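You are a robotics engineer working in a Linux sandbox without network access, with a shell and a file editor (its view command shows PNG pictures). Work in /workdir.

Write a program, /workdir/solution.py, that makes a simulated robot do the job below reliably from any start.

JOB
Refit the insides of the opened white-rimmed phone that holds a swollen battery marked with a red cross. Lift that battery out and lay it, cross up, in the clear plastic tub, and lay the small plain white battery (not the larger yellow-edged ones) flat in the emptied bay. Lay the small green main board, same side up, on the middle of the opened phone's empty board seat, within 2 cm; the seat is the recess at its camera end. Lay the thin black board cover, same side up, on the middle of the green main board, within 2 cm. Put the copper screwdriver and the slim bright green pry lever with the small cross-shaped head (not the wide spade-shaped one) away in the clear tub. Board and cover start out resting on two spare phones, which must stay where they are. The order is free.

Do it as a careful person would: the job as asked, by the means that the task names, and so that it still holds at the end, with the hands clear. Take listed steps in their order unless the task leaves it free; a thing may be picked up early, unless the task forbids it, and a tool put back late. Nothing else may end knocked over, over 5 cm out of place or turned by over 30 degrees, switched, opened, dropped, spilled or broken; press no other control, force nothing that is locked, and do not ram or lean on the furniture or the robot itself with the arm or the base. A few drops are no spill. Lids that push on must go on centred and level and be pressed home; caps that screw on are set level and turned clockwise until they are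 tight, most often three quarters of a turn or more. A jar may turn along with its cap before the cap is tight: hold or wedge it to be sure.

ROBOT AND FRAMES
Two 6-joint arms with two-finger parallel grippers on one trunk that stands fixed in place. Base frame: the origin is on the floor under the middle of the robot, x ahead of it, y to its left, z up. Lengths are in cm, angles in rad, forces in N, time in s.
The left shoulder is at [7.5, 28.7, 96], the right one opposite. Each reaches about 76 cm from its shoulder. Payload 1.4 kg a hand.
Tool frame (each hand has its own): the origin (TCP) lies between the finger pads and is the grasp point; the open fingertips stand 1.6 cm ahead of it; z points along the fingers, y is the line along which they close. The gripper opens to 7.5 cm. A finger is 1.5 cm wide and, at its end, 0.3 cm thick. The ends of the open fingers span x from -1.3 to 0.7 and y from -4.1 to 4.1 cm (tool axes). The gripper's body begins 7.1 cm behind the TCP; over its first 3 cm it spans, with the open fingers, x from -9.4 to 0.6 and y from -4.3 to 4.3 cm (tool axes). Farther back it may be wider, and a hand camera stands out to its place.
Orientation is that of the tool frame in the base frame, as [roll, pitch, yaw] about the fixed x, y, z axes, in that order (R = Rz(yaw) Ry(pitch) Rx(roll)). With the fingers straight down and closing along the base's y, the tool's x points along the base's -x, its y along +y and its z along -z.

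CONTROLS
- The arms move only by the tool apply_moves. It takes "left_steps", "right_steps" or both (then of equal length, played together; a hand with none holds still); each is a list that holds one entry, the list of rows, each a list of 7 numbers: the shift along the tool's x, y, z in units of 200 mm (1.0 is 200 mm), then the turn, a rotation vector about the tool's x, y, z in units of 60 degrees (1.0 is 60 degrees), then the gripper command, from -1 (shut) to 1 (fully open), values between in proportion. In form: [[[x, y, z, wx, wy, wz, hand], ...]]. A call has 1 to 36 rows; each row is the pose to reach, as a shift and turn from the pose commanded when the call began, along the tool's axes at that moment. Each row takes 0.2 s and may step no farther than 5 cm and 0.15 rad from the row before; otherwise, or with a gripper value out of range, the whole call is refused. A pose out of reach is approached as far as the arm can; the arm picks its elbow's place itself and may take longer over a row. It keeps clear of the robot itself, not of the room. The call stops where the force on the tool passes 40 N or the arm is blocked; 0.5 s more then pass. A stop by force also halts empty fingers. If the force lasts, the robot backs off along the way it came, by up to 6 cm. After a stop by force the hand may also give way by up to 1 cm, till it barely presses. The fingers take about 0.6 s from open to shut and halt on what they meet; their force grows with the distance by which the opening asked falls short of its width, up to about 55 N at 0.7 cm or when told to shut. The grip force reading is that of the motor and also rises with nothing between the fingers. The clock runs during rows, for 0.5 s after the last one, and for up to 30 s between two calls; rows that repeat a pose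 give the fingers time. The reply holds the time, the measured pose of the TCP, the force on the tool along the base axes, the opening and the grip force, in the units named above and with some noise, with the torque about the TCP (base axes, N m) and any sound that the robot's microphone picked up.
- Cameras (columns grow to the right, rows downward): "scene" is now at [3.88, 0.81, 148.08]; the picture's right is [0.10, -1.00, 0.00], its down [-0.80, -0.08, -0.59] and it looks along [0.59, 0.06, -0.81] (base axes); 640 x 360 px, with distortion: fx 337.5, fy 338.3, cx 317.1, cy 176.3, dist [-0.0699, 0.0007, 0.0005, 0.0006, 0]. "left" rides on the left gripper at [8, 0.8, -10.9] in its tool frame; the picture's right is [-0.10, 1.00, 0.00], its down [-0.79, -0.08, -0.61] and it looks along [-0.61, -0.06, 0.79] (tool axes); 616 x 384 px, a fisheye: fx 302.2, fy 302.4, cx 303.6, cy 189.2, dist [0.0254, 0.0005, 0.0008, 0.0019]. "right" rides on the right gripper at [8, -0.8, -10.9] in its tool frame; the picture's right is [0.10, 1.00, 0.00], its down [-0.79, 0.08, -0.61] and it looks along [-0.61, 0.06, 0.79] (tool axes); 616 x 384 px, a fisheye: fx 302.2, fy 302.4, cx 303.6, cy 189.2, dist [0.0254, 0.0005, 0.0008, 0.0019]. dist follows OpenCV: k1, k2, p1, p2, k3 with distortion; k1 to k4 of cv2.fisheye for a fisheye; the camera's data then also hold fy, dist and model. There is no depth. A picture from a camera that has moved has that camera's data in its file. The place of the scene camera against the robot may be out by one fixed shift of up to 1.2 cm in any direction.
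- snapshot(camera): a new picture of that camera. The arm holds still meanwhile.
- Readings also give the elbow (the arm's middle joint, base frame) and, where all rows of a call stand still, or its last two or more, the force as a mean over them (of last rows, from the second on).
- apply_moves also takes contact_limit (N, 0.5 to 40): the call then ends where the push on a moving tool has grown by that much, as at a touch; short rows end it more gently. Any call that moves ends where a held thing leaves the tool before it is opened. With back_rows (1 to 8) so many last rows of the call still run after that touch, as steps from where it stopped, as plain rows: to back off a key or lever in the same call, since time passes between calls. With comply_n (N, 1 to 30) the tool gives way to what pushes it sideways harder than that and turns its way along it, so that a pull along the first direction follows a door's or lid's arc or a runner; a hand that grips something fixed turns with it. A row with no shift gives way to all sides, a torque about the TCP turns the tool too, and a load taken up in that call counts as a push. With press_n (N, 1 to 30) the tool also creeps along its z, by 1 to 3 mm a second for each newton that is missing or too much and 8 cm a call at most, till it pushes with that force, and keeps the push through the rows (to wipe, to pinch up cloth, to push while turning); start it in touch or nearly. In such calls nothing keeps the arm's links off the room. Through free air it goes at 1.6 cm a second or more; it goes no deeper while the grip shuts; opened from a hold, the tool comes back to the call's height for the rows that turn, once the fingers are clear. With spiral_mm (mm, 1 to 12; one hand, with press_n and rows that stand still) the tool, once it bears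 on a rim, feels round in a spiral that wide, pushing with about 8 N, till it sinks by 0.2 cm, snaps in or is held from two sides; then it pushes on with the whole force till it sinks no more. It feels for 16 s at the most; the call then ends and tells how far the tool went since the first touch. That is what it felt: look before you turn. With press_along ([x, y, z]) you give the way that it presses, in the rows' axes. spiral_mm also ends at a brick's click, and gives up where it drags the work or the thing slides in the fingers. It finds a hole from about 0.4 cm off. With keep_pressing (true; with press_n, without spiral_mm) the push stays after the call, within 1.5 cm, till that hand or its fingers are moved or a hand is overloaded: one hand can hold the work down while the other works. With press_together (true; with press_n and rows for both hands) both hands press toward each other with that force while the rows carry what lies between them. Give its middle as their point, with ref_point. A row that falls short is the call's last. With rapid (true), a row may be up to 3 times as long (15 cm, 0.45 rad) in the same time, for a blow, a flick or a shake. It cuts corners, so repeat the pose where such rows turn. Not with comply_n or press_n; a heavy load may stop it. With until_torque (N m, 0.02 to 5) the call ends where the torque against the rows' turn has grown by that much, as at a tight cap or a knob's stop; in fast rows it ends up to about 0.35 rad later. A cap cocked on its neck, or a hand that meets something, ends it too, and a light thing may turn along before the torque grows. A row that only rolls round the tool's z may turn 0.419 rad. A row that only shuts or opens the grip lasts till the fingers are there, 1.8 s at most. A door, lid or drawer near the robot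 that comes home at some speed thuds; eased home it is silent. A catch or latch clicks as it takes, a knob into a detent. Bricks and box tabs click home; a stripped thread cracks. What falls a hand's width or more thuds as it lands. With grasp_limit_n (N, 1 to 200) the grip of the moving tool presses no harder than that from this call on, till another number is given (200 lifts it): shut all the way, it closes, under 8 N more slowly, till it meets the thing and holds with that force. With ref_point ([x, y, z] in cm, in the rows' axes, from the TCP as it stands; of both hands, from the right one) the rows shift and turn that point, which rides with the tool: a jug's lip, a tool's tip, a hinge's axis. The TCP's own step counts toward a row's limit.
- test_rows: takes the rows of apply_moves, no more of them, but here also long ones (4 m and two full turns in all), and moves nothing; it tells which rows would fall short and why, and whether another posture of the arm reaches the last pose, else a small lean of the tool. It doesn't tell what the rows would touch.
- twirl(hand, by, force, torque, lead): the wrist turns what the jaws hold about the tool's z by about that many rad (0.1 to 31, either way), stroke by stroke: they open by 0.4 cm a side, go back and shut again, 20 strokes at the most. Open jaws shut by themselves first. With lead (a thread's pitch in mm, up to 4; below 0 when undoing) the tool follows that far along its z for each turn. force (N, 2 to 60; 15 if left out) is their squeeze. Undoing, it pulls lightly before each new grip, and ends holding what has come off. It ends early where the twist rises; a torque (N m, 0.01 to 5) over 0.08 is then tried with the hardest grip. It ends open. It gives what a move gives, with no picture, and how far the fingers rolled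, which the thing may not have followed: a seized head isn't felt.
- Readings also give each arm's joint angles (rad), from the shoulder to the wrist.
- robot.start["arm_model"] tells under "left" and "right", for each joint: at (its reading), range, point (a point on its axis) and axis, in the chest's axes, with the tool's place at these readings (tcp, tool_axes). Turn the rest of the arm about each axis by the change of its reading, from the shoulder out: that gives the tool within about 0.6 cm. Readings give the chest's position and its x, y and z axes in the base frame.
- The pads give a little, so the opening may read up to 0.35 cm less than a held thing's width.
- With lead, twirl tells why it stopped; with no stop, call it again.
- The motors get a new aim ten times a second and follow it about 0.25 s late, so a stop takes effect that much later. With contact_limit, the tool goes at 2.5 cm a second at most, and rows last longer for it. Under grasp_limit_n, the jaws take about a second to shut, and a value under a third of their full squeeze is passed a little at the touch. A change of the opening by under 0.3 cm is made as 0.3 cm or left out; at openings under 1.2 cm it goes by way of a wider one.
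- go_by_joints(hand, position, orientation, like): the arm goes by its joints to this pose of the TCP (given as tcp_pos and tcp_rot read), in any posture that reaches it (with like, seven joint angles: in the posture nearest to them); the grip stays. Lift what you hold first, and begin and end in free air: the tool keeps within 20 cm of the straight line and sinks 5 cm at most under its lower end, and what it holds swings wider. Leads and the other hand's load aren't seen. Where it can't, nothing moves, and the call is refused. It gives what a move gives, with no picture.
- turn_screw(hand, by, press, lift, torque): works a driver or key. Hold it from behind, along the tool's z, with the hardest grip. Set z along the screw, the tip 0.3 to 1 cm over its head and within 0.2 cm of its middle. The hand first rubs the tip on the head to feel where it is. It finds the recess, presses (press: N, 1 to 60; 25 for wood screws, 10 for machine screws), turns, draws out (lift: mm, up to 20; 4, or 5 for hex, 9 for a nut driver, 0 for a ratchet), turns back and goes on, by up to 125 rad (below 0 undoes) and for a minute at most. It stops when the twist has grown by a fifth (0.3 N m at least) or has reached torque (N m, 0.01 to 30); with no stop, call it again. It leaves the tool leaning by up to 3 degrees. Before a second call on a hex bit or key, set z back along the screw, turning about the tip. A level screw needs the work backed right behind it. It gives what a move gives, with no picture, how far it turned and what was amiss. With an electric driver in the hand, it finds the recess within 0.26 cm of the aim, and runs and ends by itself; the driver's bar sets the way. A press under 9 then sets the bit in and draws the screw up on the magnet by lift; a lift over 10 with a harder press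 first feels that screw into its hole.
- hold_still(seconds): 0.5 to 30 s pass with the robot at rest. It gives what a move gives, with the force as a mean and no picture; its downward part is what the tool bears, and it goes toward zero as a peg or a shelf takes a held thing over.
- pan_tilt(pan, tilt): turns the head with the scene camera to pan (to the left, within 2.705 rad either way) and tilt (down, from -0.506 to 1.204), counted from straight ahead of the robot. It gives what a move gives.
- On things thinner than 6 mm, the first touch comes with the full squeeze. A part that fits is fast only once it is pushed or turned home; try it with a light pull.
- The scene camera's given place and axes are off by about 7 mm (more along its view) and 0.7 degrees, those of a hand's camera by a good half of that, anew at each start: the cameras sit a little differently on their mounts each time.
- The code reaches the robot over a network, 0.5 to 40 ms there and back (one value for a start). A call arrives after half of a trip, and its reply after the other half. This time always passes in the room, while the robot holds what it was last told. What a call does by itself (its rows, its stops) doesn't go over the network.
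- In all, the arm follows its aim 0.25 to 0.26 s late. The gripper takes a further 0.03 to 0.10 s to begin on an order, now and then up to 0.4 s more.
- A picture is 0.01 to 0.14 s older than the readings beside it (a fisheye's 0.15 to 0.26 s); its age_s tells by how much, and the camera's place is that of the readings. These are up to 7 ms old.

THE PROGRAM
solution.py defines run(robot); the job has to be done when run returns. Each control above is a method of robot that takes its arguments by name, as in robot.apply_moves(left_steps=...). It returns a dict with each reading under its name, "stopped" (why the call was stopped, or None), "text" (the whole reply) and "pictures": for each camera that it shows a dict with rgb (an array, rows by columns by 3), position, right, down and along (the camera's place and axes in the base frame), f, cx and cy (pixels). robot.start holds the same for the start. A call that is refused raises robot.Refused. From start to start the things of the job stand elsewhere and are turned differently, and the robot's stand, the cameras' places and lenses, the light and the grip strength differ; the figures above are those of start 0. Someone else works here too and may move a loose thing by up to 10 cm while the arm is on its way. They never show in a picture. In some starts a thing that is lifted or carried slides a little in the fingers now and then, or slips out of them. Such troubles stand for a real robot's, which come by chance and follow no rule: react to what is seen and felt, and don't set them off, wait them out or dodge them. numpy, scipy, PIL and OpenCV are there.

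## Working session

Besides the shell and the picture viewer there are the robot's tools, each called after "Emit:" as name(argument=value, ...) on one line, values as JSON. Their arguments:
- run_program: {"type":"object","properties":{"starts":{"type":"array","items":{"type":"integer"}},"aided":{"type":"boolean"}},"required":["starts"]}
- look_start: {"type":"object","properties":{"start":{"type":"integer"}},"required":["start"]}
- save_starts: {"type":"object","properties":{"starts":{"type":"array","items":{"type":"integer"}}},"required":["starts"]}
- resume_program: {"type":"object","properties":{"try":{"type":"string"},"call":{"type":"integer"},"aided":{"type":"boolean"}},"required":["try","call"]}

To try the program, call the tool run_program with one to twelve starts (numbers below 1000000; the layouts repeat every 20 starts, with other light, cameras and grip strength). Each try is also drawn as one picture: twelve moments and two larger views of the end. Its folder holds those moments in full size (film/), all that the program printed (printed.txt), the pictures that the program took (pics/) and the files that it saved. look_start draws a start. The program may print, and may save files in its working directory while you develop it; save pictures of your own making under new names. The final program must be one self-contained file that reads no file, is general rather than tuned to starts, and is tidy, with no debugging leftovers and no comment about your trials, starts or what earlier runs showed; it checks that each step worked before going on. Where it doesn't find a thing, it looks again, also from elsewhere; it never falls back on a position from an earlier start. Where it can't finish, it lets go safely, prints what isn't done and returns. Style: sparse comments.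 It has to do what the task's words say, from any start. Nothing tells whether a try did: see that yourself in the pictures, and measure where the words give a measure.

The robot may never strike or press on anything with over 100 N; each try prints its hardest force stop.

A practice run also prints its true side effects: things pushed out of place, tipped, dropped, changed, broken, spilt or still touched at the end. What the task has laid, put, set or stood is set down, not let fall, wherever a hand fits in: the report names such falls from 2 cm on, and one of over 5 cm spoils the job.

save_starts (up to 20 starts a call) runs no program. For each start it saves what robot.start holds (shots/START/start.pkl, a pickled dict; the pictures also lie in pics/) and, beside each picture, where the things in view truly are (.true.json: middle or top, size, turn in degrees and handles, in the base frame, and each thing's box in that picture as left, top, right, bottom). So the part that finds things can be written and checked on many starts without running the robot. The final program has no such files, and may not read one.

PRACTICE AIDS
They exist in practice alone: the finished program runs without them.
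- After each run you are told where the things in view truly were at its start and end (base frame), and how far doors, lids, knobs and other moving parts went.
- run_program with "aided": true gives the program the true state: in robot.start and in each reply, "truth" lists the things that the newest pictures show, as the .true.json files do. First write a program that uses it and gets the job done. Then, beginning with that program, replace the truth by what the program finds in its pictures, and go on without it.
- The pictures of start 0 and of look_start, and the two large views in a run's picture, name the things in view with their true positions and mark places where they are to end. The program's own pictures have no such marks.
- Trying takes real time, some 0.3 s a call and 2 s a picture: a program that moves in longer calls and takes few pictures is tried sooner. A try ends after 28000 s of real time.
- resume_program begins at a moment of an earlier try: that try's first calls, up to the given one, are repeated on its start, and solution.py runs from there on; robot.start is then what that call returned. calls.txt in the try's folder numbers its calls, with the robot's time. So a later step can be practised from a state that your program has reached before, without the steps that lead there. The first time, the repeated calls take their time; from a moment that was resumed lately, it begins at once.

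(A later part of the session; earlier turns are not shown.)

```bash
cd /workdir/dev; cat src/30_shapes.py
```

```text
# ---------------------------------------------------------------- recognising things

LIGHT, RED, YELLOW, BRIGHT, ANY = range(5)
CHANNELS = np.array([[0, 0.4, 0.6], [1, -1, 0], [0, 1, -1], [0.6, 0.3, 0.1]], np.float32)
WHITE, GREY, GREEN, COPPER, NO_COPPER, DULL = range(6)


def ramp(x, low, high):
    return np.clip((x - low) / (high - low), 0, 1)


def colour_classes(rgb):
    """How well each pixel fits each of the colours, from -1 to 1."""
    r, g, b = np.moveaxis(rgb, -1, 0)
    top, low = np.maximum(np.maximum(r, g), b), np.minimum(np.minimum(r, g), b)
    saturation = (top - low) / (top + 20)
    warmth = (g - b) / (abs(r - b) + 8)
    copper = ramp(warmth, 0.05, 0.17) * ramp(warmth, 0.6, 0.46) * ramp((r - b) / (r + 20), 0.15, 0.35)
    return 2 * np.stack([
        ramp(saturation, 0.34, 0.2) * ramp(low, 50, 100),
        ramp(saturation, 0.4, 0.24) * ramp(top, 20, 45),
        ramp((g - np.maximum(r, b)) / (g + 20), 0.1, 0.28),
        copper, 1 - copper,
        ramp((np.maximum(r, g) - b) / (top + 30), 0.4, 0.22)], -1) - 1


def box(x0, x1, y0, y1):
    return [(x0, y0), (x1, y0), (x1, y1), (x0, y1), (x0, y0)]


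def ring(x, y, radius, corners=8):
    turns = np.linspace(0, 2 * np.pi, corners + 1)
    return list(zip(x + radius * np.cos(turns), y + radius * np.sin(turns)))


def rounded(length, width, radius):
    path = [(sx * (length / 2 - radius) + radius * np.cos(a), sy * (width / 2 - radius) + radius * np.sin(a))
            for k, (sx, sy) in enumerate(((1, 1), (-1, 1), (-1, -1), (1, -1)))
            for a in (k + np.linspace(0, 1, 4)) * np.pi / 2]
    return path + path[:1]


def edge(path, z, channel, sign=1, foot=None, step=0.4, half=0.0):
    """Points of an edge whose channel is higher (sign 1) or lower on the path's left.

    Where the camera sees the wall under the edge, the edge shows at the height foot.
    """
    rows = []
    for a, b in zip(np.array(path[:-1], float), np.array(path[1:], float)):
        count = max(1, round(norm(b - a) / step))
        out = np.array([b[1] - a[1], a[0] - b[0]]) / norm(b - a)
        for t in (np.arange(count) + 0.5) / count:
            rows.append([*(a + t * (b - a)), z, z if foot is None else foot, *out, channel, sign, half])
    return rows


def stroke(path, z, channel, width, sign=1, step=0.5):
    return [row for way in (path, path[::-1]) for row in edge(way, z, channel, sign, None, step, width / 2)]


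def spots(points, z, colour):
    return [[x, y, z, colour] for x, y in points]


def lattice(xs, ys):
    return [(x, y) for x in xs for y in ys]


class Shape:
    """The look of a thing, with the origin in the middle of its underside."""

    def __init__(self, size, edges, colours=(), period=2 * np.pi):
        self.size, self.period = np.array(size), period
        edges, colours = np.array(edges), np.array(colours).reshape(-1, 4)
        self.points, self.foot, self.half = edges[:, :3], edges[:, 3], edges[:, 8]
        self.out = np.c_[edges[:, 4:6], np.zeros(len(edges))]
        self.channel, self.sign = edges[:, 6].astype(int), edges[:, 7]
        self.spots, self.colour = colours[:, :3], colours[:, 3].astype(int)

    def edges(self, pose, camera, finest):
        """Edge points and their outward directions; thin strokes are widened to finest."""
        points, out = pose(self.points), self.out @ pose.R.T
        wall = ((camera.p - points) * out).sum(1) > 0
        points += np.outer(wall * (self.foot - self.points[:, 2]), pose.R[:, 2])
        return points + out * np.where(self.half > 0, np.maximum(self.half, finest), 0)[:, None], out

    def solid(self, pose, margin=0.0):
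        x, y = self.size[:2] / 2 + margin
        return pose([(a, b, z) for a in (-x, x) for b in (-y, y) for z in (0, self.size[2])])


def battery_edges(top, foot, white_from):
    y, band = 2.9, 2.79
    return (edge([(band, y), (white_from, y)], top, LIGHT, foot=foot)
            + edge([(white_from, -y), (band, -y)], top, LIGHT, foot=foot)
            + edge([(band, -1.8), (band, y)], top, LIGHT)
            + stroke([(band + 0.22, -1.8), (band + 0.22, y)], top, YELLOW, 0.44, step=0.6))


AROUND_CROSS = [(-2.2, 0), (1.2, 0), (-0.4, 1.7), (-0.4, -1.7)] + lattice((-1.2, 0.4, 2.0), (-2.4, 2.4))
ON_CROSS = [(-0.4 + t, s * t) for t in (-1.3, -0.9, -0.5, 0, 0.5, 0.9, 1.3) for s in (-1, 1)]
SHIELDS = [(-2.19, 0.31, -1.94, 0.27), (0.63, 2.55, -2.05, -0.25), (-0.17, 1.64, 0.69, 2.07)]
LEVER_SIDE = [(4.9, 0), (4.4, 0.4), (4.15, 1.0), (3.5, 0.85), (3.3, 0.35), (-4.9, 0.35)]

PHONE_RIM = np.roll(rounded(14.8, 7.5, 1.05)[:-1], 8, axis=0)
EMPTY_SEAT = lattice((2.6, 3.8, 5, 6.2), (-2, 0, 2))
BAY = Frame((-1.87, -0.12, 0.35))
SEAT = Frame((4.42, 0, 0.32))

SHAPES = {
    "loaded phone": Shape(
        (14.8, 7.5, 1.2),
        stroke(PHONE_RIM * (0.985, 0.97), 0.7, LIGHT, 0.25, step=0.8) + edge(PHONE_RIM, 0.7, RED, -1, foot=0.2)
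        + edge([(-4.8, 2.7), (-4.8, -2.9)], 0.8, BRIGHT) + edge([(1.4, -2.9), (1.4, 2.7)], 0.8, BRIGHT),
        spots(EMPTY_SEAT, 0.5, DULL) + spots(AROUND_CROSS + BAY.p[:2], 1.0, WHITE)),
    "phone": Shape(
        (14.8, 7.5, 0.75),
        edge(PHONE_RIM, 0.72, LIGHT, foot=0.15, step=0.5)
        + edge(box(-6.86, -5.76, 0.72, 2.24), 0.68, LIGHT, step=0.3)
        + edge([(-5.3, 3.5), (-5.3, 3.07), (-0.5, 3.07)], 0.72, LIGHT, step=0.3)
        + [row for y in (-3.05, -0.2, 3.05) for row in edge(ring(-6.47, y, 0.19, 6), 0.72, LIGHT)]
        + [row for x, y in lattice((2.05, 4.35, 6.62), (-3.05, 3.05))
           for row in edge(ring(x, y, 0.3, 6), 0.58, BRIGHT)],
        spots(lattice((-6.5, -3, 0, 3, 6), (-2.2, 0, 2.2)), 0.7, DULL)),
    "tub": Shape((17.4, 12.4, 4.0), stroke(rounded(17.0, 12.0, 1.9), 3.95, LIGHT, 0.5, step=0.8), period=np.pi),
    "spare phone": Shape(
        (11.5, 6.0, 1.0), edge(rounded(11.4, 6.0, 0.7), 1.0, RED, -1, foot=0.5, step=0.5),
        spots(lattice((-5, -3, -1, 1, 3, 5), (-2.3, 0, 2.3)), 1.0, DULL), period=np.pi),
    "swollen battery": Shape(
        (6.5, 5.8, 0.8),
        battery_edges(0.44, 0.44, -2.8) + edge([(-2.8, 2.9), (-2.8, -2.9)], 0.44, RED)
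        + stroke([(-2.05, -1.65), (1.25, 1.65)], 0.8, RED, 0.25, step=0.3)
        + stroke([(-2.05, 1.65), (1.25, -1.65)], 0.8, RED, 0.25, step=0.3),
        spots(AROUND_CROSS, 0.7, WHITE)),
    "white battery": Shape(
        (6.5, 5.8, 0.4),
        battery_edges(0.4, 0.05, -3.24) + edge([(-3.24, 2.9), (-3.24, -2.9)], 0.4, LIGHT, foot=0.05),
        spots(AROUND_CROSS + ON_CROSS, 0.4, WHITE)),
    "main board": Shape(
        (5.4, 5.0, 0.2),
        edge(box(-2.7, 2.7, -2.5, 2.5), 0.1, RED, -1, foot=0.0, step=0.6)
        + [row for shield in SHIELDS for row in edge(box(*shield), 0.19, BRIGHT, foot=0.12, step=0.3)],
        spots([((x0 + x1) / 2 + a, (y0 + y1) / 2 + b) for x0, x1, y0, y1 in SHIELDS
               for a, b in lattice((-0.5, 0, 0.5), (-0.35, 0.35))], 0.2, GREY)
        + spots(lattice((-2.2, 0, 2.2), (-2, 0, 2)), 0.1, DULL)),
    "board cover": Shape(
        (5.4, 6.9, 0.15),
        edge(ring(0, 0, 0.88, 6), 0.13, LIGHT, step=0.22)
        + edge([(2.4, 3.45), (-2.4, 3.45)], 0.1, LIGHT, -1, foot=0.0, step=0.6)
        + edge([(-2.4, -3.45), (2.4, -3.45)], 0.1, LIGHT, -1, foot=0.0, step=0.6)
        + stroke([(-1.55, -1.18), (1.28, -1.18), (1.28, 1.18), (-1.55, 1.18)], 0.12, LIGHT, 0.08, step=1.0)
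        + stroke([(0.4, 2.6), (-1.55, 2.6), (-1.55, -2.6), (0.7, -2.6)], 0.12, LIGHT, 0.08, step=1.0)
        + stroke([(2.2, -1.7), (2.2, -0.3)], 0.15, LIGHT, 0.58, step=0.35)
        + edge(box(-2.47, -2.13, 0.9, 1.3), 0.15, LIGHT, step=0.2)
        + edge(box(0.55, 1.27, 1.95, 2.36), 0.15, LIGHT, step=0.3)
        + edge(ring(1.92, 1.78, 0.46), 0.15, LIGHT),
        spots(lattice((-2, -0.7, 0.7, 2), (-3, -1.6, 1.6, 3)), 0.1, DULL)),
    "screwdriver": Shape(
        (11.5, 0.75, 0.75),
        stroke([(-5.6, 0), (3.2, 0)], 0.37, ANY, 0.66, step=0.35)
        + stroke([(1.5, 0), (3.3, 0)], 0.3, LIGHT, 0.55) + stroke([(3.9, 0), (5.5, 0)], 0.25, LIGHT, 0.3)
        + edge([(-5.8, 0.3), (-5.8, -0.3)], 0.45, ANY, step=0.15)
        + edge([(1.15, -0.2), (1.15, 0.2)], 0.5, RED, step=0.1),
        spots(lattice(np.linspace(-5.4, 0.7, 16), (-0.18, 0.18)), 0.4, COPPER)
        + spots(lattice(np.linspace(-5.4, 0.7, 6), (-0.75, 0.75)) + lattice((-7.5, -7, -6.5, 2, 3, 4, 5), (0,)),
                0.4, NO_COPPER)
        + spots(lattice(np.linspace(1.6, 4.2, 12), (0,)), 0.3, GREY)),
    "pry lever": Shape(
        (9.8, 1.9, 0.5),
        edge(LEVER_SIDE + [(x, -y) for x, y in LEVER_SIDE[::-1]], 0.3, RED, -1, foot=0.05),
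        spots(lattice(np.linspace(-4.5, 4.4, 20), (0,)) + lattice((3.7, 4.0), (-0.55, 0.55)), 0.3, GREEN)),
}


def gradients(rgb):
    """Unit-like gradients of the three channels, and the doubled direction of any edge."""
    rgb = blur(rgb, 0.9)
    values = rgb @ CHANNELS.T
    values[..., [LIGHT, BRIGHT]] = np.log(values[..., [LIGHT, BRIGHT]] + 15)
    values[..., [RED, YELLOW]] *= 3 / (rgb.sum(-1, keepdims=True) + 60)
    gx, gy = np.gradient(values, axis=(0, 1))
    slope = gx + 1j * gy
    doubled = (slope ** 2).sum(-1) / ((abs(slope) ** 2).sum(-1) + 0.04 ** 2)
    return slope / np.hypot(abs(slope), 0.025), doubled


def candidates(view, shape, low, high, z, yaws, count):
    """The best poses of a shape that lies flat at height z with its middle between low and high."""
    middle = np.r_[(np.asarray(low) + high) / 2, z]
    cell = float(np.clip(1.0 * norm(middle - view.pose.p) / view.focal[0], 0.11, 0.22))
    radius = norm(shape.size[:2]) / 2
    if yaws is None:
        yaws = (0, shape.period)
    level = z + np.median(shape.points[:, 2])
    border = int(radius / cell) + 14
    grid = plane_grid(low - border * cell, high + (border + 1) * cell, cell, level)
    pixels = view.project(grid)
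    rgb, shown = sample(blur(view.rgb, 0.7) if view.fisheye else view.rgb, pixels), view.shows(pixels)
    slope, doubled = gradients(rgb)
    classes = np.moveaxis(colour_classes(rgb) * shown[..., None], -1, 0).astype(np.float32, order="C")
    ways = np.exp(2j * np.pi * np.arange(24) / 24).astype(np.complex64)
    maps = {}
    for channel in set(shape.channel):
        for k, way in enumerate(ways):
            along = (doubled / way ** 2 if channel == ANY else -slope[..., channel] / way).real * shown
            maps[channel, k] = (along if channel == ANY else along * abs(along)).astype(np.float32)
    rows, cols = np.array(shown.shape) - 2 * border
    ray = middle - view.pose.p

    def cells(points):
        flat = points[:, :2] + np.outer(level - points[:, 2], ray[:2] / ray[2]) - middle[:2]
        return np.clip(np.round(flat / cell).astype(int) + border, 0, 2 * border)

    found = []
    for yaw in np.arange(yaws[0], yaws[1] + 1e-6, min(1.6 * cell / radius, 0.12)):
        pose = lying(*middle, yaw)
        points, out = shape.edges(pose, view.pose, 1.2 * cell)
        turn = np.round(np.arctan2(out[:, 1] * shape.sign, out[:, 0] * shape.sign) * 12 / np.pi).astype(int) % 24
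        layers = [maps[key] for key in zip(shape.channel, turn)] + [classes[c] for c in shape.colour]
        total = np.zeros((rows, cols), np.float32)
        for layer, (i, j) in zip(layers, cells(np.vstack([points, pose(shape.spots)])).tolist()):
            total += layer[i:i + rows, j:j + cols]
        for _ in range(2):
            i, j = np.unravel_index(total.argmax(), total.shape)
            found.append((total[i, j], lying(*grid[i + border, j + border, :2], z, yaw)))
            total[max(i - 15, 0):i + 15, max(j - 15, 0):j + 15] = -1e3
    kept = []
    for _, pose in sorted(found, key=lambda item: -item[0]):
        if all(norm(pose.p - k.p) > 1.0 or abs(wrap(pose.yaw - k.yaw, shape.period)) > 0.4 for k in kept):
            kept.append(pose)
            if len(kept) == count:
                break
    return kept


def edge_offsets(view, pixels, across, channel, sign, reach):
    """Distance in pixels from each point to the nearest fitting edge along across, and its strength."""
    steps = np.arange(-reach - 1.5, reach + 1.6, 0.5)
    along = across[:, ::-1] * (1, -1)
    line = pixels[:, None] + steps[:, None] * across[:, None]
    rgb = sum(sample(view.rgb, line + k * along[:, None]) for k in (-1, 0, 1)) / 3
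    drop = (rgb[:, :-4] + rgb[:, 1:-3] - rgb[:, 3:-1] - rgb[:, 4:]) / 2
    drop /= rgb.mean((1, 2))[:, None, None] + 25
    index = np.arange(len(pixels))
    response = (drop @ CHANNELS.T)[index, :, channel % ANY] * sign[:, None]
    response[channel == ANY] = norm(drop[channel == ANY]) * 0.7
    steps = steps[2:-2]
    best = 1 + (response * (1 - 0.5 * (steps / (reach + 1)) ** 2))[:, 1:-1].argmax(1)
    a, b, c = (response[index, best + k] for k in (-1, 0, 1))
    peak = (b >= a) & (b >= c) & (b > 0)
    offset = steps[best] + peak * 0.25 * (c - a) / np.maximum(2 * b - a - c, 1e-6)
    return offset, peak * b ** 2 / (b ** 2 + 0.08 ** 2)


def stiffness(pose, leeway):
    axes = np.kron(np.eye(2), pose.R) / leeway
    return axes @ axes.T


def pixel_rates(view, camera, points, across, centre):
    """How far points move along across in the picture as they shift and turn about a centre."""
    moves = [np.broadcast_to(axis, points.shape) for axis in np.eye(3)]
    moves += [np.cross(axis, points - centre) for axis in np.eye(3)]
    shifts = view.project(points + 1e-3 * np.array(moves), camera) - view.project(points, camera)
    return 1e3 * (shifts * across).sum(-1).T


class Sighting:
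    """A shape fitted to one picture; leeway is how far it may stray along and about its own axes."""

    FLAT = (1, 1, 1e-4, 1e-5, 1e-5, 0.3)
    LEVEL = (1, 1, 0.5, 1e-5, 1e-5, 0.3)
    LOOSE = (1, 1, 0.5, 0.1, 0.1, 0.3)

    def __init__(self, view, shape, pose, leeway=FLAT):
        self.view, self.shape, self.pose = view, shape, pose
        prior = stiffness(pose, leeway)
        pixel = norm(pose.p - view.pose.p) / view.focal[0]
        for reach in (max(0.3 / pixel, 2), max(0.2 / pixel, 2), 2.5, 2, 2):
            points, across, offset, strength, shown = self.measure(pixel, reach)
            J = pixel_rates(view, view.pose, points, across, self.pose.p)
            step = np.zeros(6)
            for scale in (reach, 0.5 * reach, 0.35 * reach):
                weight = strength * shown / (1 + ((offset - J @ step) / scale) ** 2) ** 2 / 0.7 ** 2
                self.certainty = (J.T * weight) @ J
                step = np.linalg.solve(self.certainty + prior, (J.T * weight) @ offset + prior @ self.pose.step_to(pose))
            self.pose = self.pose.nudged(step)
        _, _, offset, strength, shown = self.measure(pixel, 2)
        pixels = view.project(self.pose(np.vstack([shape.spots, [0, 0, 0]])))
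        tones = colour_classes(sample(view.rgb, pixels))[np.arange(len(shape.colour)), shape.colour]
        self.marks = np.r_[strength * np.exp(-(offset / 1.5) ** 2), (tones + 1) / 2]
        self.shown = np.r_[shown, view.shows(pixels)[:-1]]
        self.seen = self.shown.mean()
        # The edges and each of the colours have to fit; what is hidden counts as doubtful.
        kinds, weight = np.r_[np.full(len(offset), -1), shape.colour], np.where(self.shown, 1, 0.1)
        self.score = np.prod([np.average((self.marks * self.shown)[kinds == kind], weights=weight[kinds == kind])
                              for kind in set(kinds)])

    def measure(self, pixel, reach):
        points, out = self.shape.edges(self.pose, self.view.pose, pixel)
        pixels = self.view.project(points)
        along = self.view.project(points + 0.01 * np.cross(self.pose.R[:, 2], out)) - pixels
        across = along[:, ::-1] * (1, -1) / (norm(along)[:, None] + 1e-12)
        across *= np.sign(((self.view.project(points + 0.01 * out) - pixels) * across).sum(1))[:, None]
        offset, strength = edge_offsets(self.view, pixels, across, self.shape.channel, self.shape.sign, reach)
        return points, across, offset, strength, self.view.shows(pixels)


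def search(view, shape, low, high, z, yaws=None, leeway=Sighting.FLAT):
    """Sightings of a shape with its middle between low and high, best first."""
    sight = 1.3 * (view.pose.p[2] - TABLE) + 14
    low, high = (np.clip(corner, view.pose.p[:2] - sight, view.pose.p[:2] + sight) for corner in (low, high))
    poses = candidates(view, shape, low, high, z, yaws, 3 if norm(high - low) < 10 else 8)
    return sorted((Sighting(view, shape, pose, leeway) for pose in poses), key=lambda s: -s.score)


FINGER_OUTLINE = np.array([(0.65, 2.28, -4.85), (0.65, 1.75, -3.59), (0.63, 0.75, -1.18), (0.61, 0.27, 1.6),
                           (0.53, 0.03, 1.62), (-0.61, 0.01, 1.5), (-2.17, 0.04, -0.35), (-4.72, 0.22, -3.14)])


def finger_edges(gap):
    points, ways = [], []
    for sign in (1, -1):
        corners = (FINGER_OUTLINE + (0, gap / 2, 0)) * (1, sign, 1)
        for a, b, count in zip(corners, corners[1:], (3, 6, 8, 2, 5, 6, 5)):
            points += [a + (k + 0.8) / (count + 0.6) * (b - a) for k in range(count)]
            ways += [sign * (b - a)] * count
    return np.array(points), np.array(ways)


def fit_mount(views, given):
    """The pose of a hand camera in its tool frame, from the outline of the fingers."""
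    mount, prior = given, stiffness(given, (0.3, 0.3, 0.6, 0.005, 0.005, 0.005))
    for reach in (20, 14, 10, 6, 4, 2, 2):
        rows = []
        for view in views:
            points, ways = finger_edges(view.gap)
            pixels = view.project(points, mount)
            along = view.project(points + 0.01 * ways, mount) - pixels
            across = along[:, ::-1] * (-1, 1) / norm(along)[:, None]
            found = edge_offsets(view, pixels, across, np.full(len(points), BRIGHT), -np.ones(len(points)), reach)
            rows.append(np.column_stack([*found, -pixel_rates(view, mount, points, across, mount.p)]))
        rows, step = np.vstack(rows), np.zeros(6)
        offset, strength, J = rows[:, 0], rows[:, 1], rows[:, 2:]
        for scale in (reach, 0.5 * reach, 0.25 * reach):
            weight = 8 * strength ** 2 / (1 + ((offset - J @ step) / scale) ** 2)
            step = np.linalg.solve((J.T * weight) @ J + prior, (J.T * weight) @ offset + prior @ mount.step_to(given))
        mount = mount.nudged(step)
    return mount


def gripper_solids(gap):
    """The fingers and the gripper's body as convex solids in the tool frame."""
    finger = np.array([(0.6, 0, 1.6), (0.6, 0.3, 1.6), (-0.8, 0, 1.6), (0.6, 2.7, -5), (0.6, 3, -7.2),
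                       (0.6, 0, -7.2), (-8, 0, -6)]) + (0, gap / 2, 0)
    body = [(x, y, z) for x in (0.6, -8) for y in (-7, -3, 0, 3, 7) for z in (-5.9, -11)]
    return [finger, finger * (1, -1, 1), np.array(body)]
```

```bash
cd /workdir/dev; cat src/40_arm.py
```

```text
# ---------------------------------------------------------------- the arms

def twists(axes, arms):
    return np.vstack([np.cross(axes, arms).T, axes.T])


class Chain:
    """The kinematics of one arm."""

    ELBOW, STRAIGHT = 2, 0.3

    def __init__(self, model, chest):
        used = norm(np.array(model["axis"])) > 0.5
        self.home, limits, points, axes = (np.array(model[k])[used] for k in ("at", "range", "point", "axis"))
        self.low, self.high = limits.T
        self.points, self.axes = chest(points), axes / norm(axes)[:, None] @ chest.R.T
        self.tool = chest @ Frame(model["tcp"], squared(model["tool_axes"]))

    def forward(self, q):
        """The tool's pose, the joints' axes and a point on each."""
        R, p, axes, points = np.eye(3), np.zeros(3), [], []
        for axis, point, angle in zip(self.axes, self.points, q - self.home):
            axes.append(R @ axis)
            points.append(R @ point + p)
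            R = R @ rotation(axis * angle)
            p = points[-1] - R @ point
        return Frame(p, R) @ self.tool, np.array(axes), np.array(points)

    def solve(self, pose, q=None):
        q = self.home if q is None else q
        scale = np.array([1, 1, 1, 20, 20, 20])
        for _ in range(20):
            tool, axes, points = self.forward(q)
            error = tool.step_to(pose) * scale
            if norm(error) < 0.004:
                return q
            J = twists(axes, tool.p - points) * scale[:, None]
            step = np.linalg.solve(J.T @ J + 0.1 * norm(error) * np.eye(6), J.T @ error)
            q = np.clip(q + step * min(1, 0.6 / abs(step).max()), self.low - 0.1, self.high + 0.1)
            q[self.ELBOW] = max(q[self.ELBOW], self.STRAIGHT)
        return None

    def room(self, q):
        """How far these joint angles are from the arm's limits."""
        if q is None:
            return -1.0
        return min((q - self.low).min(), (self.high - q).min(), 0.3 * (q[self.ELBOW] - self.STRAIGHT))


class Drift:
    """A Kalman filter for the step from where the motors put a hand camera to where it truly is."""

    JOINTS = [0.025] * 6
    TABLE_MAP = [0.8, 0.8, 0.5, 0.005, 0.005, 0.015]
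    WANDER = np.array([0.25, 0.25, 0.25, 0.008, 0.008, 0.008])
    PLAY = np.array([0.06, 0.06, 0.06, 0.002, 0.002, 0.002])

    def __init__(self, chain):
        self.chain, self.q = chain, chain.home
        self.state = np.zeros(18)
        self.doubt = np.diag(np.r_[self.JOINTS, self.TABLE_MAP, self.WANDER] ** 2)

    def terms(self, q, camera):
        _, axes, points = self.chain.forward(q)
        H = np.c_[twists(axes, camera.p - points), np.eye(6, 3), twists(np.eye(3), camera.p - UP * TABLE), np.eye(6)]
        return H, np.r_[np.ones(12), np.full(6, np.exp(-norm(q - self.q)))]

    def apply(self, q, camera):
        H, keep = self.terms(q, camera)
        return camera.nudged(H @ (keep * self.state))

    def advance(self, q, camera):
        """Moves on to these joint angles and gives the covariance of the camera's pose."""
        H, keep = self.terms(q, camera)
        self.q, self.state, self.doubt = q, keep * self.state, self.doubt * np.outer(keep, keep)
        self.doubt[12:, 12:] += np.diag((1 - keep[-1] ** 2) * self.WANDER ** 2 + self.PLAY ** 2)
        return H @ self.doubt @ H.T

    def learn(self, camera, view):
        H, _ = self.terms(self.q, camera)
        surprise = camera.step_to(view.pose) - H @ self.state
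        self.state += self.doubt @ H.T @ np.linalg.solve(H @ self.doubt @ H.T, surprise)
        self.doubt = np.linalg.inv(np.linalg.inv(self.doubt) + H.T @ view.certainty @ H)


class Arm:
    """One arm. Its methods take and give true poses of the tool."""

    # How far friction lets each joint trail its command.
    SLACK = np.array([3, 10, 2.5, 2, 4.5, 4.5]) * 1e-3

    def __init__(self, robot, side):
        self.robot, self.side = robot, side
        start = robot.start
        self.chain = Chain(start["arm_model"][side], Frame(start["chest position"], squared(start["chest axes"])))
        self.drift = Drift(self.chain)
        self.q = self.chain.home
        self.note(start)
        self.command, self.opening, self.load = self.q, FULL_GAP, None
        # After a stop the commanded pose is unknown (adrift) until the arm is parked.
        self.parked, self.adrift = False, True
        self.mount = self.reading.inverse() @ View(start["pictures"][side]).given

    def note(self, reply):
        turn = Rotation.from_euler("xyz", reply[self.side + "_tcp_rot"]).as_matrix()
        self.reading = Frame(reply[self.side + "_tcp_pos"], turn)
        self.gap = reply[self.side + "_finger_gap"]
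        q = self.chain.solve(self.reading, self.q)
        self.q = self.q if q is None else q

    def true_pose(self, q):
        return self.drift.apply(q, self.chain.forward(q)[0] @ self.mount) @ self.mount.inverse()

    @property
    def pose(self):
        return self.true_pose(self.q)

    def joints_for(self, pose, q=None):
        """The joint readings at which the tool truly has this pose, or None."""
        if q is None:
            q = self.chain.solve(pose.shifted(0.08 * (self.chain.points[0] - pose.p)))
        for _ in range(3):
            if q is not None:
                q = self.chain.solve(pose.nudged(self.true_pose(q).step_to(self.chain.forward(q)[0])), q)
        return q

    def reaches(self, pose, room):
        return self.chain.room(self.joints_for(pose)) > room

    def eased(self, pose):
        """The pose, leaning outward about the fingertips or drawn in as far as the reach demands."""
        tip = pose(TIP)
        outward = (tip - self.chain.points[0]) * (1, 1, 0)
        outward /= norm(outward)
        for k in range(30):
            if self.reaches(pose, 0.05):
                return pose
            if k < 20 and -pose.R[2, 2] > np.cos(0.85):
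                R = rotation(0.04 * np.cross(outward, UP)) @ pose.R
                pose = Frame(tip - R @ TIP, R)
            else:
                pose = pose.shifted(-outward)
        raise Failed(f"the {self.side} arm cannot reach {tip.round()}")

    def send(self, commands, **options):
        for first in range(0, len(commands), 36):
            part, origin = commands[first:first + 36], self.chain.forward(self.command)[0].inverse()
            steps = [origin @ self.chain.forward(q)[0] for q in part]
            grip = 2 * self.opening / FULL_GAP - 1
            rows = [np.r_[step.p / 20, rotvec(step.R) * 3 / np.pi, grip].tolist() for step in steps]
            reply = self.robot.apply_moves(**{self.side + "_steps": [rows]}, **options)
            self.note(reply)
            self.command, self.parked = part[-1], False
            if reply["stopped"] or "out of reach" in reply["text"] or abs(self.q - self.command).max() > 0.2:
                self.command, self.adrift = self.q, True
                if "left the tool" in reply["text"]:
                    self.load = None
                raise Failed(f"the {self.side} arm stopped short: {reply['stopped']}")

    def path_to(self, poses, pace):
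        """Joint angles row by row, never sagging under the straight way between two poses."""
        path = [self.q]
        for pose in poses:
            start, goal = path[-1], self.joints_for(pose)
            if self.chain.room(goal) < 0.02:
                raise Failed(f"the {self.side} arm cannot reach {pose.p.round()}")
            a, b = (self.chain.forward(q)[0].p for q in (start, goal))
            rows = int(max(1.5 * norm(b - a) / pace, norm(goal - start) / 0.085)) + 1
            for t in np.arange(1, rows + 1) / rows:
                t = 0.5 * t + 0.5 * t * t * (3 - 2 * t)
                q = start + t * (goal - start)
                tool = self.chain.forward(q)[0]
                lifted = self.chain.solve(tool.shifted(UP * max(a[2] + t * (b - a)[2] - tool.p[2], 0)), q)
                path.append(lifted if self.chain.room(lifted) > 0.02 else q)
        return path[1:]

    def trailing(self, lag, step):
        return np.clip(lag - 3 * step, -self.SLACK, self.SLACK)

    def go(self, *poses, pace=4.0, rest=0):
        """Runs through these poses, leading each joint by what friction holds it back."""
        q, lag, commands = self.q, self.q - self.command, []
        for goal in self.path_to(poses, pace):
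            q, lag = goal, self.trailing(lag, goal - q)
            commands.append(q - lag)
        self.send(commands + commands[-1:] * rest)

    def is_at(self, pose, within):
        return (abs(miss(self.pose, pose)) < within).all()

    def settle(self, pose, within):
        """Goes to a pose and corrects until each coordinate is within its tolerance."""
        if not self.is_at(pose, ROUGH):
            self.go(pose, pace=1.5, rest=3)
        goal, sag = self.path_to([pose], np.inf)[-1], 0.0
        for k in range(10):
            if self.is_at(pose, within):
                break
            sag += (goal - self.q) / (k + 3)
            self.send([goal + sag - self.trailing(self.q + sag - self.command, goal - self.q)] * 4)

    def rise(self, height, pace=2.0, rest=0):
        self.go(self.eased(self.pose.shifted(UP * height)), pace=pace, rest=rest)

    def lower(self, goal, beyond, push=0.6):
        """Goes down over the goal until the hand stays behind its command by push."""
        for depth in np.arange(0.4, beyond + push + 0.6, 0.6):
            before = self.pose.p[2]
            self.go(goal.shifted(-UP * depth), pace=0.6, rest=2)
            trace("    lower", depth, miss(self.pose, goal) * DEG)
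            if before - self.pose.p[2] < 0.15 and self.pose.p[2] > goal.p[2] - depth + push:
                break

    def set_fingers(self, opening, rows=3, **options):
        self.opening = float(np.clip(opening, 0, FULL_GAP))
        self.send([self.command] * rows, **options)

    def grip(self, force):
        for _ in range(4):
            before = self.gap
            self.set_fingers(0, grasp_limit_n=force)
            if before - self.gap < 0.06:
                break

    def release(self, by):
        self.load = None
        for _ in range(4):
            self.set_fingers(self.gap + by)
            if self.gap > self.opening - 0.22:
                break
            # Fingers that spread against the walls of a recess would lift it along.
            trace("   WEDGED", self.gap, self.opening)
            self.set_fingers(self.gap)
            self.rise(0.35, pace=0.3)

    def park(self):
        if not self.parked:
            if self.pose(TIP)[2] < TABLE + 9:
                self.rise(TABLE + 10 - self.pose(TIP)[2], pace=4.0)
            sign = SIDE[self.side]
            pose = pointing((22, 44 * sign, 100), 0.3 * sign, 0)
            turn = Rotation.from_matrix(pose.R).as_euler("xyz")
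            self.note(self.robot.go_by_joints(hand=self.side, position=pose.p.tolist(), orientation=turn.tolist()))
            self.command, self.parked, self.adrift = self.chain.solve(pose), True, False

    def picture(self):
        view = View(self.robot.snapshot(camera=self.side)["pictures"][self.side])
        view.q, view.gap = self.q, self.gap
        return view
```

```bash
cd /workdir/dev; cat src/50_bench.py
```

```text
# ---------------------------------------------------------------- what lies where

class Bench:
    """Keeps track of the things on the table, in the frame of the first scene picture."""

    START_HEIGHT = {"tub": 0, "white battery": 0, "main board": 1, "board cover": 1, "pry lever": 0, "screwdriver": 0.2}
    # The score from which a sighting in a hand picture is believed.
    SURE = {"phone": 0.45, "tub": 0.5, "spare phone": 0.4, "swollen battery": 0.45, "white battery": 0.6,
            "main board": 0.42, "board cover": 0.45, "screwdriver": 0.3, "pry lever": 0.3}

    def __init__(self, robot):
        self.robot = robot
        self.arms = [Arm(robot, side) for side in SIDE]
        self.poses, self.carriers, self.spares = {}, {}, []
        self.cloth = self.area = None

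    def solids(self):
        return ([SHAPES[name].solid(pose, 0.6) for name, pose in self.poses.items()]
                + [SHAPES["spare phone"].solid(pose, 0.8) for pose in self.spares])

    def scene(self):
        for arm in self.arms:
            arm.park()
        view = View(self.robot.snapshot(camera="scene")["pictures"]["scene"])
        if self.cloth:
            view.pose = view.given @ self.cloth.view.given.inverse() @ self.cloth.view.pose
        return view

    def locate(self, arm, view):
        """The view without the gripper, at the camera's true pose."""
        view = view.without(gripper_solids(view.gap), 4, arm.mount)
        camera = arm.chain.forward(view.q)[0] @ arm.mount
        doubt = arm.drift.advance(view.q, camera)
        guess = arm.drift.apply(view.q, camera)
        self.cloth.locate(view, self.solids(), guess, doubt)
        arm.drift.learn(camera, view)
        trace_view(self, arm, view, guess)
        return view

    def look(self, arm):
        return self.locate(arm, arm.picture())

    def travel(self, arm, goal, height=TABLE + 7, pace=4.0):
        """Takes a hand to the goal, crossing the table with the fingertips at this height or above."""
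        for other in self.arms:
            if other is not arm:
                other.park()
        way = []
        if norm(miss(arm.pose, goal) * (1, 1, 0, 6, 6, 6)) > 2:
            way = [arm.eased(pose.shifted(UP * (height - pose(TIP)[2])))
                   for pose in (arm.pose, goal) if pose(TIP)[2] < height - 0.2]
        arm.go(*way, arm.eased(goal), pace=pace, rest=2)

    def survey(self):
        """Finds the things, and the true places of the cameras."""
        for pan, tilt in ((-0.1, 1.05), (0.3, 0.9), (-0.5, 0.9)):
            self.robot.pan_tilt(pan=pan, tilt=tilt)
            scene = self.scene()
            phone = search(scene, SHAPES["loaded phone"], (20, -40), (75, 40), TABLE)[0]
            if phone.score > 0.4:
                break
        else:
            raise Failed("the opened phone is not in sight")
        middle = phone.pose.p
        self.area = np.maximum(middle[:2] - (16, 48), (18, -65)), np.minimum(middle[:2] + (21, 40), (78, 65))
        self.poses.update({"phone": phone.pose, "swollen battery": phone.pose @ BAY})
        beside = scene.without(self.solids(), 1)
        for name, height in self.START_HEIGHT.items():
            self.poses[name] = search(beside, SHAPES[name], *self.area, TABLE + height)[0].pose
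        for name in ("main board", "board cover"):
            place = self.poses[name].p[:2]
            self.spares.append(search(scene, SHAPES["spare phone"], place - 5, place + 5, TABLE)[0].pose)
        self.cloth = Cloth(scene.without(self.solids(), 2), middle)
        views = self.calibrate([shot for arm in self.arms for shot in self.tour(arm)])
        self.poses["screwdriver"] = self.leads("screwdriver", views[-3:])[0].pose

    def tour(self, arm):
        """Pictures of the phone and of what lies on this arm's side of it."""
        sign, middle = SIDE[arm.side], self.poses["phone"].p
        for offset, yaw, opening in (((-2, 15 * sign, 13), 0.0, FULL_GAP), ((-4, 11 * sign, 9), -0.5 * sign, 2.5),
                                     ((-1, 0, 6.5), 0.0, FULL_GAP)):
            arm.opening = opening
            self.travel(arm, pointing(middle + offset, yaw, 0))
            yield arm, arm.picture()

    def calibrate(self, shots):
        for arm in self.arms:
            arm.mount = fit_mount([view for owner, view in shots if owner is arm], arm.mount)
        views = [view for view in (self.locate(*shot) for shot in shots) if view.alike]
        self.cloth.level(views, self.solids())
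        # The phone's known size tells the true height of the cameras.
        ratios, weights = [1.0], [0.012 ** -2]
        for view in views:
            phone, height = self.near(view, "phone", Sighting.LEVEL), view.pose.p[2] - TABLE
            if phone.score > self.SURE["phone"] and phone.seen > 0.6:
                ratios.append((view.pose.p[2] - phone.pose.p[2]) / height)
                weights.append((0.003 * (norm(view.pose.p - phone.pose.p) / 18) ** 3 / phone.seen ** 2) ** -2)
        trace("scale", (np.array(ratios) - 1) * 100, 100 * np.array(weights) ** -0.5)
        self.cloth.rescale(np.average(ratios, weights=weights), self.poses["phone"].p)
        for arm in self.arms:
            arm.drift = Drift(arm.chain)
        return [self.locate(*shot) for shot in shots]

    def near(self, view, name, leeway, reach=1.5, turn=0.12):
        """The best sighting of a thing round the place where it was last seen."""
        shape, pose = SHAPES[name], self.poses[name]
        yaws = pose.yaw + np.array([-1, 1]) * min(turn, shape.period / 2)
        found = search(view, shape, pose.p[:2] - reach, pose.p[:2] + reach, pose.p[2], yaws, leeway)
        found.append(Sighting(view, shape, pose, leeway))
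        best = max(found, key=lambda sighting: self.merit(name, sighting))
        return max(best, Sighting(view, shape, best.pose, leeway), key=lambda sighting: sighting.score)

    def merit(self, name, sighting):
        """The score, unless the sighting is of the other battery."""
        if name == "white battery":
            for turn in np.arange(4) * np.pi / 2:
                other = Sighting(sighting.view, SHAPES["swollen battery"], sighting.pose @ lying(0, 0, -0.2, turn))
                if other.score > 0.85 * sighting.score:
                    return 0.0
            if norm(sighting.pose.p - self.poses["swollen battery"].p) < 2.5:
                return 0.0
        return sighting.score

    def note(self, name, pose):
        for rider, carrier in self.carriers.items():
            if carrier == name:
                self.poses[rider] = pose @ self.poses[name].inverse() @ self.poses[rider]
        self.poses[name] = pose

    def spot(self, view, name, trust=1.0):
        """Finds a thing in a hand picture, also if it has been moved, and notes its pose."""
        leeway = Sighting.LEVEL if name in GRIPS else Sighting.FLAT
        self.poses[name] = lying(*self.poses[name].p[:2], max(self.poses[name].p[2], TABLE), self.poses[name].yaw)
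        found = self.near(view, name, leeway)
        trace_sighting(self, name, found, "near")
        score = self.merit(name, found)
        if score < 1.3 * trust * self.SURE[name]:
            moved = self.near(view, name, leeway, 11, np.pi)
            trace_sighting(self, name, moved, "wide")
            if self.merit(name, moved) > max(self.SURE[name], 1.1 * score):
                found, score = moved, moved.score
        if score < trust * self.SURE[name]:
            raise Lost(name)
        self.note(name, found.pose)
        return found.pose

    def leads(self, name, views):
        """Where a thing might be, likeliest first."""
        found = [sighting for view in views for sighting in search(view, SHAPES[name], *self.area, TABLE + 0.3)]
        work = self.poses["phone"].p
        found.sort(key=lambda sighting: 0.005 * norm(sighting.pose.p - work) - self.merit(name, sighting))
        return [a for i, a in enumerate(found) if all(norm(a.pose.p - b.pose.p) > 4 for b in found[:i])]

    def inspect(self, place, yaw=0.0, height=9.0):
        """A picture of a place from above, by the nearer hand."""
        arm = min(self.arms, key=lambda arm: norm(place[:2] - arm.chain.points[0, :2]) + 6 * arm.parked)
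        arm.opening = FULL_GAP
        self.travel(arm, pointing((*place[:2], TABLE + height), -yaw * SIDE[arm.side], 0))
        return self.look(arm)

    def find(self, name):
        """Looks for a lost thing: where it was, where the head sees its like, then all over the table."""
        def places():
            last = self.poses[name].p
            yield last, 0.0
            for lead in self.leads(name, [self.scene()])[:3]:
                yield lead.pose.p, 0.0
            yield last, 0.9
            for place in plane_grid(self.area[0] + 9, self.area[1] - 4, 16.0, TABLE).reshape(-1, 3):
                yield place, 0.0

        known = self.poses[name]
        for place, yaw in places():
            with suppress(Failed):
                view = self.inspect(place, yaw)
                for height in (0, 1) if name in GRIPS else (0,):
                    self.poses[name] = lying(*place[:2], TABLE + height, known.yaw)
                    with suppress(Lost):
                        return self.spot(view, name)
            self.poses[name] = known
        raise Failed(f"the {name} is nowhere to be seen")
```

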